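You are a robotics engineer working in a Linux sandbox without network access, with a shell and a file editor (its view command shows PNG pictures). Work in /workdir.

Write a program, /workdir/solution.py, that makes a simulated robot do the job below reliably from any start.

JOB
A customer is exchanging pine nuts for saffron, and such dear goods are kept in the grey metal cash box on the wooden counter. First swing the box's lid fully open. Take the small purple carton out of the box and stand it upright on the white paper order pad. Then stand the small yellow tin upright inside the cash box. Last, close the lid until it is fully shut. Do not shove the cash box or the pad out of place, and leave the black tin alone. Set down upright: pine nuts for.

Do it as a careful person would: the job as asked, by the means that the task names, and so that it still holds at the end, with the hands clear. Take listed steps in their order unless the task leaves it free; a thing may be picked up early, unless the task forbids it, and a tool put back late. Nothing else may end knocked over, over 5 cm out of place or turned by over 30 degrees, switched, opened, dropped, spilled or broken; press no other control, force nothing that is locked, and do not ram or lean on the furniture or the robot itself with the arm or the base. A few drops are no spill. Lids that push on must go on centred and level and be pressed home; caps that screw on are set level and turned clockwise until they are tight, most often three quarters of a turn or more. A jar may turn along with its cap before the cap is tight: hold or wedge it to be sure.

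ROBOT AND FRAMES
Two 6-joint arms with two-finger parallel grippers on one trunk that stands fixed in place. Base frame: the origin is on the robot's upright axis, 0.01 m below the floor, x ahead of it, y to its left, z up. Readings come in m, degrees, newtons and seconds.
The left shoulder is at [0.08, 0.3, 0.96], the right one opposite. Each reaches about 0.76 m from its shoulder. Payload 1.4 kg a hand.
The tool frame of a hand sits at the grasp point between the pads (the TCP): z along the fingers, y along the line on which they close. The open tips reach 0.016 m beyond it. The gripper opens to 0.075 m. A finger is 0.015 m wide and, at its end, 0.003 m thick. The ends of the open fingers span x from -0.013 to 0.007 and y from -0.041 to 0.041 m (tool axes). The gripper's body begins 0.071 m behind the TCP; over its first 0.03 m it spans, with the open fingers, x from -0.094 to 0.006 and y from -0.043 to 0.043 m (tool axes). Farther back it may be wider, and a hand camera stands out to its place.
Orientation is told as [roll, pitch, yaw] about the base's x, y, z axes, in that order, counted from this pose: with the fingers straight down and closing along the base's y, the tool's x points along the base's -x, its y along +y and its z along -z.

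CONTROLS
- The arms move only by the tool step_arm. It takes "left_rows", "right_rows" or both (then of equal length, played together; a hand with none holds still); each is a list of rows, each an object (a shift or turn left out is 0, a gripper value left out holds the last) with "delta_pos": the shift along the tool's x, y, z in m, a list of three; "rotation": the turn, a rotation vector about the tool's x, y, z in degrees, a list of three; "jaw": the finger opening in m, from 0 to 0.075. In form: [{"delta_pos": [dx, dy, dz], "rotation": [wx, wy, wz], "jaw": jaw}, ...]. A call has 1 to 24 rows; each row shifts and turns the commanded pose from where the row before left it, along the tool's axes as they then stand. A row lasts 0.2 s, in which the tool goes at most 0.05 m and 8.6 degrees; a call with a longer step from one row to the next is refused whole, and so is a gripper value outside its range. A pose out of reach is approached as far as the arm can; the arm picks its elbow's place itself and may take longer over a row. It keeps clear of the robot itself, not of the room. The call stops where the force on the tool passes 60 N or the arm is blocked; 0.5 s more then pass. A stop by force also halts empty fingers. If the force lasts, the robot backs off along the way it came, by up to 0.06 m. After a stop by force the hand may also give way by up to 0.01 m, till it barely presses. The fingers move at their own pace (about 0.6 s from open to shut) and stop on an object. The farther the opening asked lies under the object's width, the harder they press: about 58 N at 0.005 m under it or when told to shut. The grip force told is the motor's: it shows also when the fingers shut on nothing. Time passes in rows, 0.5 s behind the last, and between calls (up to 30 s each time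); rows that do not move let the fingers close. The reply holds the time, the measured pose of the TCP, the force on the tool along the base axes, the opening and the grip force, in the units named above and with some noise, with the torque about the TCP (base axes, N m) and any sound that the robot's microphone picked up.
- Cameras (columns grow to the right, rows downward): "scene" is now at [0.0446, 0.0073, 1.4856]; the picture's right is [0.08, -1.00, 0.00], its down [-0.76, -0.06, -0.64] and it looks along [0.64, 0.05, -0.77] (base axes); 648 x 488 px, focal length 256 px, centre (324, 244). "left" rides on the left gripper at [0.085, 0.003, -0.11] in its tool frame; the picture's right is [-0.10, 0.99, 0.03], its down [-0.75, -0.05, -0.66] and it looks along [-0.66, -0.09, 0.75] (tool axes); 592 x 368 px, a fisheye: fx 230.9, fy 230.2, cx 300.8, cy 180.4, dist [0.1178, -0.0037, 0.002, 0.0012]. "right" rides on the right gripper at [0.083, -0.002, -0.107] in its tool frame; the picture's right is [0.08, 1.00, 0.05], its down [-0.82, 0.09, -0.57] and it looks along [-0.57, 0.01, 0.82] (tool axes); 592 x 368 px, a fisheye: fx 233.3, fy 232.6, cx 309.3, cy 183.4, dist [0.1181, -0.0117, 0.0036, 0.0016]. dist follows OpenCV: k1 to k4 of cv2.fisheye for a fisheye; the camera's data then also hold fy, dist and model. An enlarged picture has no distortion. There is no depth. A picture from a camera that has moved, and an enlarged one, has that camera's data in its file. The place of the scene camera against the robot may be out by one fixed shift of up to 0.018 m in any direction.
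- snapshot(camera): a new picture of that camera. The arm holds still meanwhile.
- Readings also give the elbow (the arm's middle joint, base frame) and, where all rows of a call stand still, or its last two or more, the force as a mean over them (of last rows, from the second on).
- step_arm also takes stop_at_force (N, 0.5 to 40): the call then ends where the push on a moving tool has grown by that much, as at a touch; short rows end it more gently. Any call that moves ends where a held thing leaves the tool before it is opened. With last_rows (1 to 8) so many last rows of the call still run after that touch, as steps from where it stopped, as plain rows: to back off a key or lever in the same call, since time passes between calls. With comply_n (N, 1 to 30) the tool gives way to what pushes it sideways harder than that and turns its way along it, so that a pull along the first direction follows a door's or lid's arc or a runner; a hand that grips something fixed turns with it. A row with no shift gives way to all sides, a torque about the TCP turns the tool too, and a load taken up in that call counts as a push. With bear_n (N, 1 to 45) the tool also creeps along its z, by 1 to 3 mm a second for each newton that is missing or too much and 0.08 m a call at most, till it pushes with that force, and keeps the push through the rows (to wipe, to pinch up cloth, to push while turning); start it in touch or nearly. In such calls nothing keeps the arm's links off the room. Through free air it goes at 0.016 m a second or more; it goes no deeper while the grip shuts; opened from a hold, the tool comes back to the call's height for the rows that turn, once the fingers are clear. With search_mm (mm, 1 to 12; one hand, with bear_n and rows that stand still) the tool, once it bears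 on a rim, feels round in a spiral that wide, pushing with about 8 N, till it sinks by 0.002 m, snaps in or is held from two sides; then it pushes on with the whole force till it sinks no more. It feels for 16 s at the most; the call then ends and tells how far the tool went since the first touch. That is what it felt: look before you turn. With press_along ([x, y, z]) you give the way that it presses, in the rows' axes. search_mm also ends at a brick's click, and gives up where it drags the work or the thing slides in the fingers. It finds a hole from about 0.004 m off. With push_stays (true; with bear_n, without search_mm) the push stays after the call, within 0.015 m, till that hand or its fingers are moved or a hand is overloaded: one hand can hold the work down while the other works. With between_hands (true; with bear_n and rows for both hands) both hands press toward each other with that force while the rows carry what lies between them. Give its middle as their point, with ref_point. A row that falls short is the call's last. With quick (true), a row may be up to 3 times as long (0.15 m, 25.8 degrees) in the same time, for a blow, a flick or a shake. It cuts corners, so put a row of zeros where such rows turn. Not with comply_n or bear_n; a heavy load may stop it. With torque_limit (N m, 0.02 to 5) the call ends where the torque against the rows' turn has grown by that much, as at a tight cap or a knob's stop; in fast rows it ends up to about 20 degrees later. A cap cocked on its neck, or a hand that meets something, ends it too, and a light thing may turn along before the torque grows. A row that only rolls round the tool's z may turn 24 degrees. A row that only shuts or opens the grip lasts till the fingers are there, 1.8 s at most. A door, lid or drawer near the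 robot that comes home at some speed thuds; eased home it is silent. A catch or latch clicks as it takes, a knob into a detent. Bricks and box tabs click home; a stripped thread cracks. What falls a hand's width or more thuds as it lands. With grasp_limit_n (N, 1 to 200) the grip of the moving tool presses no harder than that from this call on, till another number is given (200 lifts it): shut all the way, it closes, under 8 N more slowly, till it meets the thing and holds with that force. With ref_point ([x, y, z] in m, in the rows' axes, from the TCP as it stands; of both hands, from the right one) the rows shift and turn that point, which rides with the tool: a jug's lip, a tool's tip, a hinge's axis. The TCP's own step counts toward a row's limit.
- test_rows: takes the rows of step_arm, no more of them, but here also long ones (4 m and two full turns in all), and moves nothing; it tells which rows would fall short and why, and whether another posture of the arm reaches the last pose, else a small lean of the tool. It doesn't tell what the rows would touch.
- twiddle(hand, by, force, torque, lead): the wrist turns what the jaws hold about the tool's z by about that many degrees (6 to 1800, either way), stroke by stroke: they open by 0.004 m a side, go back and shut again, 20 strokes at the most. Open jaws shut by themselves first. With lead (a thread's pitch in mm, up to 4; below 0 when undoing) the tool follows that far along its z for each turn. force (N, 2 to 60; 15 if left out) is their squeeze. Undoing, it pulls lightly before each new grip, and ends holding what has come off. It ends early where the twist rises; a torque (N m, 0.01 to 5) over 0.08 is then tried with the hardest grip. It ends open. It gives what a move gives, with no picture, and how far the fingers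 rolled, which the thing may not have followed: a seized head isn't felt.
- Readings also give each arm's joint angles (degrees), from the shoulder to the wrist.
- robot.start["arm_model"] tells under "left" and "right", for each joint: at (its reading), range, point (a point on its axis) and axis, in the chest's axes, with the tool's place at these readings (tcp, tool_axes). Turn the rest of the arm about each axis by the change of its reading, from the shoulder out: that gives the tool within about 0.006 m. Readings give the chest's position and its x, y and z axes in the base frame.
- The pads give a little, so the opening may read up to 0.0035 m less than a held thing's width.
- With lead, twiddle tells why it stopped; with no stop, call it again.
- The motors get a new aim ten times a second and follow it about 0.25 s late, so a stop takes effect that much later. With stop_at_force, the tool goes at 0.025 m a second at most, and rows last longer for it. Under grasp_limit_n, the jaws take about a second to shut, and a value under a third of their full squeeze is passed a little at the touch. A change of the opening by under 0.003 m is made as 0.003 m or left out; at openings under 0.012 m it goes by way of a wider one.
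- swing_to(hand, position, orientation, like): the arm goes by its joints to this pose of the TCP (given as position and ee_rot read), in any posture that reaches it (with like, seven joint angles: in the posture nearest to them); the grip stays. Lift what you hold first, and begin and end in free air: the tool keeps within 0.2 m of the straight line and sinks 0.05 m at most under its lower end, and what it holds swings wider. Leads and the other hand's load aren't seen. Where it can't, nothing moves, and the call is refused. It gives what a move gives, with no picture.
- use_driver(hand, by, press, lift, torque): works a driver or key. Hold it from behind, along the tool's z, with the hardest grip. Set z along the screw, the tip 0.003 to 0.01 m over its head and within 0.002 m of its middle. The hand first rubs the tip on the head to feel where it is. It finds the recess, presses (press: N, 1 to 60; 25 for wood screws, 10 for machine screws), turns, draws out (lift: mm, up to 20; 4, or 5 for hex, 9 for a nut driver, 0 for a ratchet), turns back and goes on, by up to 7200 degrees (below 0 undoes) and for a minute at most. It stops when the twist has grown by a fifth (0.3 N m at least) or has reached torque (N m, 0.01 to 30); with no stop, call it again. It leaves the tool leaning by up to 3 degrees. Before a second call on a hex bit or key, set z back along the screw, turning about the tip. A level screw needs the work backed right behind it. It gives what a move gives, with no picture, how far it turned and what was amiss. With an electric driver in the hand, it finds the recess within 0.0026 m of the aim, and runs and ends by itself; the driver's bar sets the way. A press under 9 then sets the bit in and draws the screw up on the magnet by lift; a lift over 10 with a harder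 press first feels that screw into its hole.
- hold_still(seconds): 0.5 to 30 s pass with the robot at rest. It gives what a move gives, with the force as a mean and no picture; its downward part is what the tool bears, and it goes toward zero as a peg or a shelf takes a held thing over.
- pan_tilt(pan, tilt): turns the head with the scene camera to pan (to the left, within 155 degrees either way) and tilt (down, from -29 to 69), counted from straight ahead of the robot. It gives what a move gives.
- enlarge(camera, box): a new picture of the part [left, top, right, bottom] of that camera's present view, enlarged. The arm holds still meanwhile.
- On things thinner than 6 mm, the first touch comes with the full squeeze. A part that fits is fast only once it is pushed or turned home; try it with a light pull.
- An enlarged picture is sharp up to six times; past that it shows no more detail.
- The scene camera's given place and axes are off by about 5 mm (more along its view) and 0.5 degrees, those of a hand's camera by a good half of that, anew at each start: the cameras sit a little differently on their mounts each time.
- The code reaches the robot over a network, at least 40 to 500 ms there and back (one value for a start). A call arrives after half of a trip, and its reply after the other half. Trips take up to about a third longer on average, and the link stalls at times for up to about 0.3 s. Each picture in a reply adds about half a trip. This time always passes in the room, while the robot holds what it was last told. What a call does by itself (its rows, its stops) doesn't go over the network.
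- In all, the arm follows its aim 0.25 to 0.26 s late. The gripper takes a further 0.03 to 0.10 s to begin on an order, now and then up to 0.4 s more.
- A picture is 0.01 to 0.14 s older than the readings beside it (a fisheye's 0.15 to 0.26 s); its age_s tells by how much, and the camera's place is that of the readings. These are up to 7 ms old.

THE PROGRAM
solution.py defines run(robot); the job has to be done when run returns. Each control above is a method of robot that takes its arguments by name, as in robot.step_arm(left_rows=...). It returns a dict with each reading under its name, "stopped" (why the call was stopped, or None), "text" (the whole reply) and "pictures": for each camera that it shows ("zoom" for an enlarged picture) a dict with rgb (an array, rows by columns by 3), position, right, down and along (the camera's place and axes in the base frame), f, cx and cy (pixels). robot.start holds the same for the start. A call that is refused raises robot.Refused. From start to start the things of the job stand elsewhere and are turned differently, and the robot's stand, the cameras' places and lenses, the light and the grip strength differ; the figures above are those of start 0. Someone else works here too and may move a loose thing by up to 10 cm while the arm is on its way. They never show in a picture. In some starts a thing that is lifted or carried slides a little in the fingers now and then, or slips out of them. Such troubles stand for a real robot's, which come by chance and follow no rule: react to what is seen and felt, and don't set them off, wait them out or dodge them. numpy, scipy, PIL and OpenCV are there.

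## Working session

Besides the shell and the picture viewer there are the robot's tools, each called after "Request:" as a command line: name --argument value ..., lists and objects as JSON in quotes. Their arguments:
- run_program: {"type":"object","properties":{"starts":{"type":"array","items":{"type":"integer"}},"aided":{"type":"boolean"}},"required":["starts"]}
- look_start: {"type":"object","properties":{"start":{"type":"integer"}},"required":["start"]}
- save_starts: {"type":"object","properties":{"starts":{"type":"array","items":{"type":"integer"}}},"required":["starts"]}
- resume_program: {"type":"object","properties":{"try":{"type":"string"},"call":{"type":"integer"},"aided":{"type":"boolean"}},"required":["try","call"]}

Start 0 reads:
t: 0.0
left_position: [0.3971, 0.3026, 0.8862]
left_ee_rot: [0.3, -0.2, 0.0]
left_ft_force: [-0.9, -0.9, 0.1]
left_wrist_torque: [0.0, 0.04, -0.02]
left_width: 0.075
left_finger_force: 0.0
left_joint angles: [-0.3, 26.5, 0.0, 93.2, 60.1, 90.3, -0.2]
left_elbow: [0.198, 0.3009, 1.196]
right_position: [0.307, -0.3027, 0.8843]
right_ee_rot: [-0.4, -0.4, 0.0]
right_ft_force: [-0.2, 0.1, -0.3]
right_wrist_torque: [-0.02, 0.04, -0.01]
right_width: 0.075
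right_finger_force: 0.0
right_joint angles: [-0.3, 7.9, 0.0, 118.3, 53.4, 90.4, -0.3]
right_elbow: [0.1161, -0.3001, 1.2212]
chest position: [0.0001, 0.0, 0.9599]
chest axes: [[1.0, 0.0, 0.0], [0.0, 1.0, 0.0], [0.0, 0.0, 1.0]]
head pan, tilt: [4.6, 50.0]
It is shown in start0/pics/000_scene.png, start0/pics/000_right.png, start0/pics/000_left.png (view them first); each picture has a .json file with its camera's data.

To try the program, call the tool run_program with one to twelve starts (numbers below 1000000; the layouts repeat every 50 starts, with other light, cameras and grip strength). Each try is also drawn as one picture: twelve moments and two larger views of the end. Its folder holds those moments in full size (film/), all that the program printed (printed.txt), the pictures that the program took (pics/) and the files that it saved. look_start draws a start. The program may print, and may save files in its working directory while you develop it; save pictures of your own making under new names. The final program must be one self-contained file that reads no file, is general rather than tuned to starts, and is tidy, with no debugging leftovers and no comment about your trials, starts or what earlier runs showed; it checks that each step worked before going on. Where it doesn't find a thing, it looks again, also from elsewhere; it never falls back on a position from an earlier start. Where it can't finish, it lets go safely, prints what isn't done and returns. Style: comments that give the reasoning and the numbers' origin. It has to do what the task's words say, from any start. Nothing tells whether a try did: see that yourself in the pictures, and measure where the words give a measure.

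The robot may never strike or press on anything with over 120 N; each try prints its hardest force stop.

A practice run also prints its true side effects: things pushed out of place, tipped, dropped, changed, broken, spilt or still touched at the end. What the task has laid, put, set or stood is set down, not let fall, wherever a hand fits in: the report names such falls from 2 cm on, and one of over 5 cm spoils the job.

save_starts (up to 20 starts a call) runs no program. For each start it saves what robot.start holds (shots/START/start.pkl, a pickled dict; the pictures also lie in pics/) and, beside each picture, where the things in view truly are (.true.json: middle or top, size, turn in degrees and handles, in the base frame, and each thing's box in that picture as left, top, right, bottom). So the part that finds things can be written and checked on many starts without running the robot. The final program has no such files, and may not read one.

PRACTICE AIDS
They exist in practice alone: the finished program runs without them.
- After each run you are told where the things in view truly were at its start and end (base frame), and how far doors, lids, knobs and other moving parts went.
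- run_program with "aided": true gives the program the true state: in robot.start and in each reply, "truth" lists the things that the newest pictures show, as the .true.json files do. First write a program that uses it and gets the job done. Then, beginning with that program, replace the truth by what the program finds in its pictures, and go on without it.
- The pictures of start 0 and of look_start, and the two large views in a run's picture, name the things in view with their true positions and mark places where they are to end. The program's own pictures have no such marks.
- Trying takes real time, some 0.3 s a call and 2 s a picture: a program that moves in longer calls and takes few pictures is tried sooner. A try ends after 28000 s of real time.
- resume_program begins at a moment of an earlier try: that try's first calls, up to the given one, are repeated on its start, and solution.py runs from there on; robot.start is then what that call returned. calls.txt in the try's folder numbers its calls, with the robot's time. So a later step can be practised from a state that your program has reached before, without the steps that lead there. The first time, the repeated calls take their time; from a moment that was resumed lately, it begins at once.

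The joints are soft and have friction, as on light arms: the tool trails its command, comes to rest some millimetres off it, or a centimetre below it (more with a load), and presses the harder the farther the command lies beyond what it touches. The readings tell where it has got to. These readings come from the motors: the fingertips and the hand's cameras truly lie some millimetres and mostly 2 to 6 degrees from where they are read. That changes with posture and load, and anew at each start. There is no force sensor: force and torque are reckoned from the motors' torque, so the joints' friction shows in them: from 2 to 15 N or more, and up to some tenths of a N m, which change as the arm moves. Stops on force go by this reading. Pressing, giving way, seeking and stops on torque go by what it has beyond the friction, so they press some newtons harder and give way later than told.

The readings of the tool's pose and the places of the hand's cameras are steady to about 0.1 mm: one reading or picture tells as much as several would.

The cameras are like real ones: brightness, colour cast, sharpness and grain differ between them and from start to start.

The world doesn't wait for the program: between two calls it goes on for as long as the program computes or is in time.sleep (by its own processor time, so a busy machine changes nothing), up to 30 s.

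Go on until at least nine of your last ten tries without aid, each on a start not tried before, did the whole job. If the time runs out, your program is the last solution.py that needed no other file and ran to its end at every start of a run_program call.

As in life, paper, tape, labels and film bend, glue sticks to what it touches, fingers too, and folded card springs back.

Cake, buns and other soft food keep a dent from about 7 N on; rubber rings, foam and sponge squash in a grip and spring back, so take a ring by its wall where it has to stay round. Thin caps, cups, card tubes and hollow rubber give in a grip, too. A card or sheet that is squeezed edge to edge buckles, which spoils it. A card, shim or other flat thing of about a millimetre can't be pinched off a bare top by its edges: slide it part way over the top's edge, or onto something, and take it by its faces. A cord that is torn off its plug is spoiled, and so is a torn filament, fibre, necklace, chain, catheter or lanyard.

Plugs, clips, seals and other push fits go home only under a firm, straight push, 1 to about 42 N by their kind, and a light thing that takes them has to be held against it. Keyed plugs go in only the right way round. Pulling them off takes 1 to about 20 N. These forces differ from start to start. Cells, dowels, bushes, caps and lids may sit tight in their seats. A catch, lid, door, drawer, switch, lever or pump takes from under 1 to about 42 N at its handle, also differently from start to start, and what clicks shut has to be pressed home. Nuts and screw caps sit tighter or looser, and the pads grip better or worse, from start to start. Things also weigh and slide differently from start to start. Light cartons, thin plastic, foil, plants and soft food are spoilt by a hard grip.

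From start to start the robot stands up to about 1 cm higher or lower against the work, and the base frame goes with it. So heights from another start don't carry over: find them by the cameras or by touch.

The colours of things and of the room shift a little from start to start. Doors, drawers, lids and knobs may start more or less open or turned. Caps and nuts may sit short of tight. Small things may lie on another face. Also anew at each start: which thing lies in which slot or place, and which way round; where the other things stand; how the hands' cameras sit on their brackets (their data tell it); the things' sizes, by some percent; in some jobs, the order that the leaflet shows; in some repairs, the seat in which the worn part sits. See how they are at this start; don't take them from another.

```bash
cd /workdir && ls -laR . | head -50 && cat start0/pics/*.json; nproc; free -g; python3 -c "import cv2, scipy, numpy; print(cv2.__version__, scipy.__version__, numpy.__version__)"; python3 --version
```

```text
.:
total 16
drwxr-xr-x  4 agent agent 4096 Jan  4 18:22 .
drwxr-xr-x 22 root  root  4096 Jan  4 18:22 ..
drwxr-xr-x  2 agent agent 4096 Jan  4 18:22 pics
drwxr-xr-x  3 agent agent 4096 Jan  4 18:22 start0

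./pics:
total 8
drwxr-xr-x 2 agent agent 4096 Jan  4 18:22 .
drwxr-xr-x 4 agent agent 4096 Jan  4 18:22 ..

./start0:
total 12
drwxr-xr-x 3 agent agent 4096 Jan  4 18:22 .
drwxr-xr-x 4 agent agent 4096 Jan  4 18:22 ..
drwxr-xr-x 2 agent agent 4096 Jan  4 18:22 pics

./start0/pics:
total 1128
drwxr-xr-x 2 agent agent   4096 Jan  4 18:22 .
drwxr-xr-x 3 agent agent   4096 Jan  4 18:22 ..
-rw-r--r-- 1 agent agent    273 Jan  1  1970 000_left.json
-rw-r--r-- 1 agent agent 340764 Jan  1  1970 000_left.png
-rw-r--r-- 1 agent agent    274 Jan  1  1970 000_right.json
-rw-r--r-- 1 agent agent 261480 Jan  1  1970 000_right.png
-rw-r--r-- 1 agent agent    198 Jan  1  1970 000_scene.json
-rw-r--r-- 1 agent agent 526802 Jan  1  1970 000_scene.png
{"position": [0.3112, 0.3057, 0.9958], "right": [0.0974, 0.995, -0.0251], "down": [0.7456, -0.0563, 0.664], "along": [0.6593, -0.0834, -0.7473], "f": 230.9, "cx": 300.8, "cy": 180.4, "fy": 230.2, "dist": [0.1178, -0.0037, 0.002, 0.0012], "model": "fisheye", "age_s": 0.254}{"position": [0.2239, -0.3038, 0.9928], "right": [-0.077, 0.9956, -0.0551], "down": [0.8162, 0.0946, 0.57], "along": [0.5726, -0.0011, -0.8199], "f": 233.3, "cx": 309.3, "cy": 183.4, "fy": 232.6, "dist": [0.1181, -0.0117, 0.0036, 0.0016], "model": "fisheye", "age_s": 0.203}{"position": [0.0446, 0.0073, 1.4856], "right": [0.0799, -0.9968, 0.0], "down": [-0.7635, -0.0612, -0.6429], "along": [0.6409, 0.0514, -0.7659], "f": 256.2, "cx": 324.0, "cy": 244.0, "age_s": 0.028}2
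               total        used        free      shared  buff/cache   available
Mem:               3           0           3           0           0           3
Swap:              0           0           0
4.12.0 1.16.1 2.3.5
Python 3.13.15
```

View /workdir/start0/pics/000_scene.png

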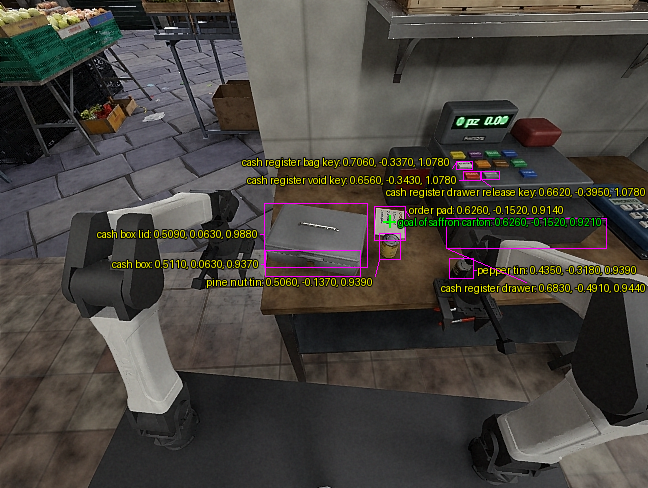

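View /workdir/start0/pics/000_right.png

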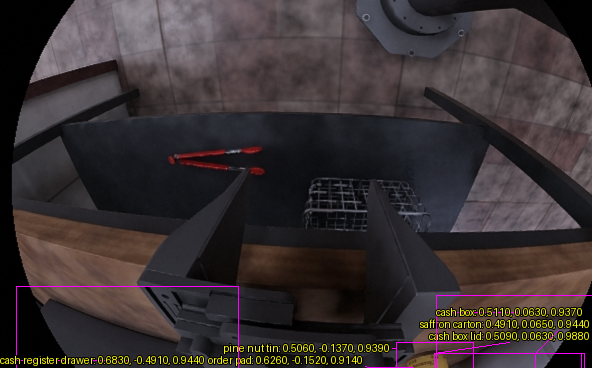

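View /workdir/start0/pics/000_left.png

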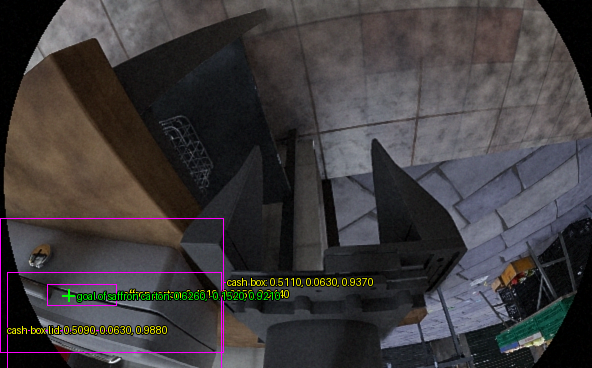

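Request:
save_starts --starts '[0,1,2,3,4,5,6,7,8,9,10,11,12,13,14,15,16,17,18,19]'

```text
shots/0: start.pkl, pics/000_scene.true.json, pics/000_right.true.json, pics/000_left.true.json
shots/1: start.pkl, pics/000_scene.true.json, pics/000_right.true.json, pics/000_left.true.json
shots/2: start.pkl, pics/000_scene.true.json, pics/000_right.true.json, pics/000_left.true.json
shots/3: start.pkl, pics/000_scene.true.json, pics/000_right.true.json, pics/000_left.true.json
shots/4: start.pkl, pics/000_scene.true.json, pics/000_right.true.json, pics/000_left.true.json
shots/5: start.pkl, pics/000_scene.true.json, pics/000_right.true.json, pics/000_left.true.json
shots/6: start.pkl, pics/000_scene.true.json, pics/000_right.true.json, pics/000_left.true.json
shots/7: start.pkl, pics/000_scene.true.json, pics/000_right.true.json, pics/000_left.true.json
shots/8: start.pkl, pics/000_scene.true.json, pics/000_right.true.json, pics/000_left.true.json
shots/9: start.pkl, pics/000_scene.true.json, pics/000_right.true.json, pics/000_left.true.json
shots/10: start.pkl, pics/000_scene.true.json, pics/000_right.true.json, pics/000_left.true.json
shots/11: start.pkl, pics/000_scene.true.json, pics/000_right.true.json, pics/000_left.true.json
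shots/12: start.pkl, pics/000_scene.true.json, pics/000_right.true.json, pics/000_left.true.json
shots/13: start.pkl, pics/000_scene.true.json, pics/000_right.true.json, pics/000_left.true.json
shots/14: start.pkl, pics/000_scene.true.json, pics/000_right.true.json, pics/000_left.true.json
shots/15: start.pkl, pics/000_scene.true.json, pics/000_right.true.json, pics/000_left.true.json
shots/16: start.pkl, pics/000_scene.true.json, pics/000_right.true.json, pics/000_left.true.json
shots/17: start.pkl, pics/000_scene.true.json, pics/000_right.true.json, pics/000_left.true.json
shots/18: start.pkl, pics/000_scene.true.json, pics/000_right.true.json, pics/000_left.true.json
shots/19: start.pkl, pics/000_scene.true.json, pics/000_right.true.json, pics/000_left.true.json
```

Request:
look_start --start 1

```text
t: 0.0
left_position: [0.3977, 0.3008, 0.8857]
left_ee_rot: [-0.4, -0.2, -0.1]
left_ft_force: [0.3, -0.6, 0.5]
left_wrist_torque: [0.01, 0.02, -0.03]
left_width: 0.0749
left_finger_force: 0.1
left_joint angles: [-0.3, 26.6, 0.0, 93.2, 59.9, 89.6, -0.3]
left_elbow: [0.1979, 0.3011, 1.1959]
right_position: [0.2933, -0.3755, 0.8843]
right_ee_rot: [0.2, -0.3, 0.1]
right_ft_force: [-0.5, 0.1, -0.8]
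right_wrist_torque: [-0.04, -0.02, 0.02]
right_width: 0.0749
right_finger_force: 0.2
right_joint angles: [-15.4, 7.3, 0.0, 119.1, 53.4, 89.7, -15.4]
right_elbow: [0.1119, -0.314, 1.222]
chest position: [-0.0, -0.0001, 0.9599]
chest axes: [[1.0, 0.0, 0.0], [0.0, 1.0, 0.0], [0.0, 0.0, 1.0]]
head pan, tilt: [-5.9, 41.5]
pictures: runs/002_start1/pics/000_scene.png, runs/002_start1/pics/000_right.png, runs/002_start1/pics/000_left.png
```

Request:
save_starts --starts '[20,21,22,23,24,25,26,27,28,29,30,31,32,33,34,35,36,37,38,39]'

```text
shots/20: start.pkl, pics/000_scene.true.json, pics/000_right.true.json, pics/000_left.true.json
shots/21: start.pkl, pics/000_scene.true.json, pics/000_right.true.json, pics/000_left.true.json
shots/22: start.pkl, pics/000_scene.true.json, pics/000_right.true.json, pics/000_left.true.json
shots/23: start.pkl, pics/000_scene.true.json, pics/000_right.true.json, pics/000_left.true.json
shots/24: start.pkl, pics/000_scene.true.json, pics/000_right.true.json, pics/000_left.true.json
shots/25: start.pkl, pics/000_scene.true.json, pics/000_right.true.json, pics/000_left.true.json
shots/26: start.pkl, pics/000_scene.true.json, pics/000_right.true.json, pics/000_left.true.json
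shots/27: start.pkl, pics/000_scene.true.json, pics/000_right.true.json, pics/000_left.true.json
shots/28: start.pkl, pics/000_scene.true.json, pics/000_right.true.json, pics/000_left.true.json
shots/29: start.pkl, pics/000_scene.true.json, pics/000_right.true.json, pics/000_left.true.json
shots/30: start.pkl, pics/000_scene.true.json, pics/000_right.true.json, pics/000_left.true.json
shots/31: start.pkl, pics/000_scene.true.json, pics/000_right.true.json, pics/000_left.true.json
shots/32: start.pkl, pics/000_scene.true.json, pics/000_right.true.json, pics/000_left.true.json
shots/33: start.pkl, pics/000_scene.true.json, pics/000_right.true.json, pics/000_left.true.json
shots/34: start.pkl, pics/000_scene.true.json, pics/000_right.true.json, pics/000_left.true.json
shots/35: start.pkl, pics/000_scene.true.json, pics/000_right.true.json, pics/000_left.true.json
shots/36: start.pkl, pics/000_scene.true.json, pics/000_right.true.json, pics/000_left.true.json
shots/37: start.pkl, pics/000_scene.true.json, pics/000_right.true.json, pics/000_left.true.json
shots/38: start.pkl, pics/000_scene.true.json, pics/000_right.true.json, pics/000_left.true.json
shots/39: start.pkl, pics/000_scene.true.json, pics/000_right.true.json, pics/000_left.true.json
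```

```bash
cd /workdir && cat shots/0/pics/000_scene.true.json; echo; cat shots/0/pics/000_left.true.json; echo; ls shots/0/pics; python3 -c "
import pickle
d=pickle.load(open('shots/0/start.pkl','rb'))
for k,v in d.items():
    if k!='pictures': print(k, repr(v))
    else:
        for c,p in v.items(): print(c,{a:(b if a!='rgb' else b.shape) for a,b in p.items()})
"
```

```text
{"time_s": 0.0, "things": [{"name": "cash box lid", "centre": [0.509, 0.063, 0.988], "handles": [[0.423, 0.075, 0.971]], "moves": "turns", "axis": [0.15, 0.99, 0.0], "pivot": [0.597, 0.05, 0.965], "now": -0.0, "shut_open": [0.0, 105.0], "box": [264, 203, 367, 267]}, {"name": "saffron carton", "centre": [0.491, 0.065, 0.944], "size": [0.066, 0.035, 0.06], "yaw": 82.0, "tilt": 0, "foot_top_z": [0.914, 0.974]}, {"name": "order pad", "centre": [0.626, -0.152, 0.914], "size": [0.127, 0.09, 0.008], "yaw": 174.0, "tilt": 0, "foot_top_z": [0.91, 0.918], "box": [374, 206, 405, 240]}, {"name": "pine nut tin", "centre": [0.506, -0.137, 0.939], "size": [0.045, 0.045, 0.058], "yaw": -167.0, "tilt": 0, "foot_top_z": [0.91, 0.968], "box": [379, 233, 400, 259]}, {"name": "pepper tin", "centre": [0.435, -0.318, 0.939], "size": [0.045, 0.045, 0.058], "yaw": 79.0, "tilt": 0, "foot_top_z": [0.91, 0.968], "box": [449, 258, 473, 278]}, {"name": "cash box", "centre": [0.511, 0.063, 0.937], "size": [0.254, 0.171, 0.054], "yaw": -98.0, "tilt": 0, "foot_top_z": [0.91, 0.964], "box": [265, 250, 360, 276]}, {"name": "cash register void key", "centre": [0.656, -0.343, 1.078], "handles": [[0.656, -0.343, 1.082]], "moves": "slides", "axis": [0.0, 0.0, -1.0], "now": -0.0, "shut_open": [0.0, 0.004], "box": [463, 171, 480, 180]}, {"name": "cash register drawer release key", "centre": [0.662, -0.395, 1.078], "handles": [[0.662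, -0.395, 1.082]], "moves": "slides", "axis": [0.0, 0.0, -1.0], "now": -0.0, "shut_open": [0.0, 0.004], "box": [481, 171, 499, 179]}, {"name": "cash register drawer", "centre": [0.683, -0.491, 0.944], "handles": [[0.562, -0.506, 0.998]], "moves": "slides", "axis": [-0.99, -0.12, 0.0], "now": 0.0, "shut_open": [0.0, 0.24], "box": [446, 218, 606, 248]}, {"name": "cash register bag key", "centre": [0.706, -0.337, 1.078], "handles": [[0.706, -0.337, 1.082]], "moves": "slides", "axis": [0.0, 0.0, -1.0], "now": -0.0, "shut_open": [0.0, 0.004], "box": [456, 161, 472, 169]}]}
{"time_s": 0.0, "things": [{"name": "cash box lid", "centre": [0.509, 0.063, 0.988], "handles": [[0.423, 0.075, 0.971]], "moves": "turns", "axis": [0.15, 0.99, 0.0], "pivot": [0.597, 0.05, 0.965], "now": -0.0, "shut_open": [0.0, 105.0], "box": [7, 272, 221, 387]}, {"name": "saffron carton", "centre": [0.491, 0.065, 0.944], "size": [0.066, 0.035, 0.06], "yaw": 82.0, "tilt": 0, "foot_top_z": [0.914, 0.974], "box": [47, 284, 116, 305]}, {"name": "order pad", "centre": [0.626, -0.152, 0.914], "size": [0.127, 0.09, 0.008], "yaw": 174.0, "tilt": 0, "foot_top_z": [0.91, 0.918]}, {"name": "pine nut tin", "centre": [0.506, -0.137, 0.939], "size": [0.045, 0.045, 0.058], "yaw": -167.0, "tilt": 0, "foot_top_z": [0.91, 0.968]}, {"name": "pepper tin", "centre": [0.435, -0.318, 0.939], "size": [0.045, 0.045, 0.058], "yaw": 79.0, "tilt": 0, "foot_top_z": [0.91, 0.968]}, {"name": "cash box", "centre": [0.511, 0.063, 0.937], "size": [0.254, 0.171, 0.054], "yaw": -98.0, "tilt": 0, "foot_top_z": [0.91, 0.964], "box": [0, 218, 223, 352]}, {"name": "cash register void key", "centre": [0.656, -0.343, 1.078], "handles": [[0.656, -0.343, 1.082]], "moves": "slides", "axis": [0.0, 0.0, -1.0], "now": -0.0, "shut_open": [0.0, 0.004]},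 {"name": "cash register drawer release key", "centre": [0.662, -0.395, 1.078], "handles": [[0.662, -0.395, 1.082]], "moves": "slides", "axis": [0.0, 0.0, -1.0], "now": -0.0, "shut_open": [0.0, 0.004]}, {"name": "cash register drawer", "centre": [0.683, -0.491, 0.944], "handles": [[0.562, -0.506, 0.998]], "moves": "slides", "axis": [-0.99, -0.12, 0.0], "now": 0.0, "shut_open": [0.0, 0.24]}, {"name": "cash register bag key", "centre": [0.706, -0.337, 1.078], "handles": [[0.706, -0.337, 1.082]], "moves": "slides", "axis": [0.0, 0.0, -1.0], "now": -0.0, "shut_open": [0.0, 0.004]}]}
000_left.json
000_left.png
000_left.true.json
000_right.json
000_right.png
000_right.true.json
000_scene.json
000_scene.png
000_scene.true.json
stopped None
text 't: 0.0\nleft_position: [0.3971, 0.3026, 0.8862]\nleft_ee_rot: [0.3, -0.2, 0.0]\nleft_ft_force: [-0.9, -0.9, 0.1]\nleft_wrist_torque: [0.0, 0.04, -0.02]\nleft_width: 0.075\nleft_finger_force: 0.0\nleft_joint angles: [-0.3, 26.5, 0.0, 93.2, 60.1, 90.3, -0.2]\nleft_elbow: [0.198, 0.3009, 1.196]\nright_position: [0.307, -0.3027, 0.8843]\nright_ee_rot: [-0.4, -0.4, 0.0]\nright_ft_force: [-0.2, 0.1, -0.3]\nright_wrist_torque: [-0.02, 0.04, -0.01]\nright_width: 0.075\nright_finger_force: 0.0\nright_joint angles: [-0.3, 7.9, 0.0, 118.3, 53.4, 90.4, -0.3]\nright_elbow: [0.1161, -0.3001, 1.2212]\nchest position: [0.0001, 0.0, 0.9599]\nchest axes: [[1.0, 0.0, 0.0], [0.0, 1.0, 0.0], [0.0, 0.0, 1.0]]\nhead pan, tilt: [4.6, 50.0]'
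t 0.0
left_position [0.3971, 0.3026, 0.8862]
left_ee_rot [0.3, -0.2, 0.0]
left_ft_force [-0.9, -0.9, 0.1]
left_wrist_torque [0.0, 0.04, -0.02]
left_width 0.075
left_finger_force 0.0
left_joint angles [-0.3, 26.5, 0.0, 93.2, 60.1, 90.3, -0.2]
left_elbow [0.198, 0.3009, 1.196]
right_position [0.307, -0.3027, 0.8843]
right_ee_rot [-0.4, -0.4, 0.0]
right_ft_force [-0.2, 0.1, -0.3]
right_wrist_torque [-0.02, 0.04, -0.01]
right_width 0.075
right_finger_force 0.0
right_joint angles [-0.3, 7.9, 0.0, 118.3, 53.4, 90.4, -0.3]
right_elbow [0.1161, -0.3001, 1.2212]
chest position [0.0001, 0.0, 0.9599]
chest axes [[1.0, 0.0, 0.0], [0.0, 1.0, 0.0], [0.0, 0.0, 1.0]]
head pan, tilt [4.6, 50.0]
scene {'position': array([0.0446, 0.0073, 1.4856]), 'right': array([ 0.0799, -0.9968,  0.    ]), 'down': array([-0.7635, -0.0612, -0.6429]), 'along': array([ 0.6409,  0.0514, -0.7659]), 'f': 256.2, 'cx': 324.0, 'cy': 244.0, 'age_s': 0.028, 'rgb': (488, 648, 3)}
right {'position': array([ 0.2239, -0.3038,  0.9928]), 'right': array([-0.077 ,  0.9956, -0.0551]), 'down': array([0.8162, 0.0946, 0.57  ]), 'along': array([ 0.5726, -0.0011, -0.8199]), 'f': 233.3, 'cx': 309.3, 'cy': 183.4, 'fy': 232.6, 'dist': array([ 0.1181, -0.0117,  0.0036,  0.0016]), 'model': 'fisheye', 'age_s': 0.203, 'rgb': (368, 592, 3)}
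left {'position': array([0.3112, 0.3057, 0.9958]), 'right': array([ 0.0974,  0.995 , -0.0251]), 'down': array([ 0.7456, -0.0563,  0.664 ]), 'along': array([ 0.6593, -0.0834, -0.7473]), 'f': 230.9, 'cx': 300.8, 'cy': 180.4, 'fy': 230.2, 'dist': array([ 0.1178, -0.0037,  0.002 ,  0.0012]), 'model': 'fisheye', 'age_s': 0.254, 'rgb': (368, 592, 3)}
arm_model {'left': {'at': [-0.28, 26.54, 0.0, 93.21, 60.06, 90.33, -0.23], 'range': [[-148.0, 173.0], [-88.0, 118.0], [0.0, 0.0], [2.0, 175.0], [-88.0, 88.0], [2.0, 178.0], [-118.0, 118.0]], 'point': [[0.06, 0.3, -0.0409], [0.08, 0.3001, 0.0], [0.08, 0.3001, 0.0], [0.198, 0.3006, 0.2362], [0.4404, 0.3018, 0.1667], [0.4802, 0.302, 0.0928], [0.4408, 0.3021, 0.0574]], 'axis': [[0.0, 0.0, -1.0], [-0.0049, 1.0, 0.0], [0.0, 0.0, 0.0], [-0.0049, 1.0, 0.0], [-0.0049, 1.0, 0.0], [1.0, 0.0049, 0.0032], [-0.0032, -0.0058, 1.0]], 'slides': [False, False, False, False, False, False, False], 'tcp': [0.3972, 0.3028, -0.0738], 'tool_axes': [[-1.0, -0.0009, -0.0032], [-0.0009, 1.0, 0.0058], [0.0032, 0.0058, -1.0]]}, 'right': {'at': [-0.28, 7.95, 0.0, 118.32, 53.36, 90.44, -0.25], 'range': [[-148.0, 173.0], [-88.0, 118.0], [0.0, 0.0], [2.0, 175.0], [-88.0, 88.0], [2.0, 178.0], [-118.0, 118.0]], 'point': [[0.06, -0.3, -0.0409], [0.08, -0.3001, 0.0], [0.08, -0.3001, 0.0], [0.1165, -0.3003, 0.2615], [0.3495, -0.3014, 0.1649], [0.3895, -0.3016, 0.0912], [0.3502, -0.3017, 0.0556]], 'axis': [[0.0, 0.0, 1.0], [0.005, 1.0, 0.0], [0.0, 0.0, 0.0], [0.005, 1.0, 0.0], [0.005, 1.0, 0.0], [-1.0, 0.005, -0.0066], [0.0065, -0.0078, -0.9999]], 'slides': [False, False, False, False, False, False, False], 'tcp': [0.3071, -0.3027, -0.0756], 'tool_axes': [[-1.0, 0.0006, -0.0065], [0.0006, 1.0, -0.0078], [0.0065, -0.0078, -0.9999]]}}
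```

View /workdir/runs/002_start1/pics/000_scene.png

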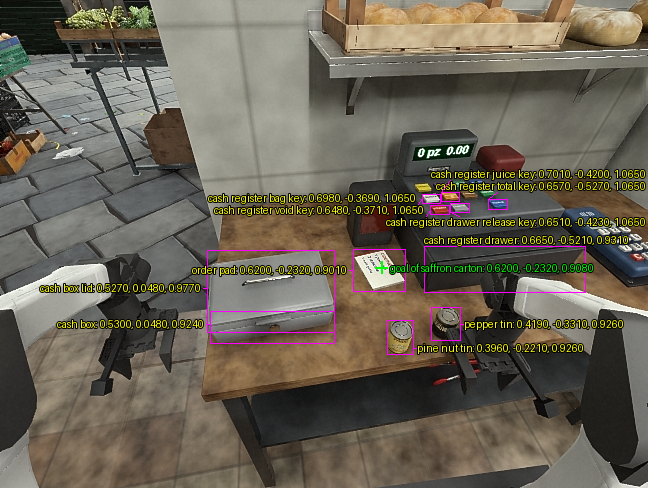

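Request:
save_starts --starts '[40,41,42,43,44,45,46,47,48,49]'

```text
shots/40: start.pkl, pics/000_scene.true.json, pics/000_right.true.json, pics/000_left.true.json
shots/41: start.pkl, pics/000_scene.true.json, pics/000_right.true.json, pics/000_left.true.json
shots/42: start.pkl, pics/000_scene.true.json, pics/000_right.true.json, pics/000_left.true.json
shots/43: start.pkl, pics/000_scene.true.json, pics/000_right.true.json, pics/000_left.true.json
shots/44: start.pkl, pics/000_scene.true.json, pics/000_right.true.json, pics/000_left.true.json
shots/45: start.pkl, pics/000_scene.true.json, pics/000_right.true.json, pics/000_left.true.json
shots/46: start.pkl, pics/000_scene.true.json, pics/000_right.true.json, pics/000_left.true.json
shots/47: start.pkl, pics/000_scene.true.json, pics/000_right.true.json, pics/000_left.true.json
shots/48: start.pkl, pics/000_scene.true.json, pics/000_right.true.json, pics/000_left.true.json
shots/49: start.pkl, pics/000_scene.true.json, pics/000_right.true.json, pics/000_left.true.json
```

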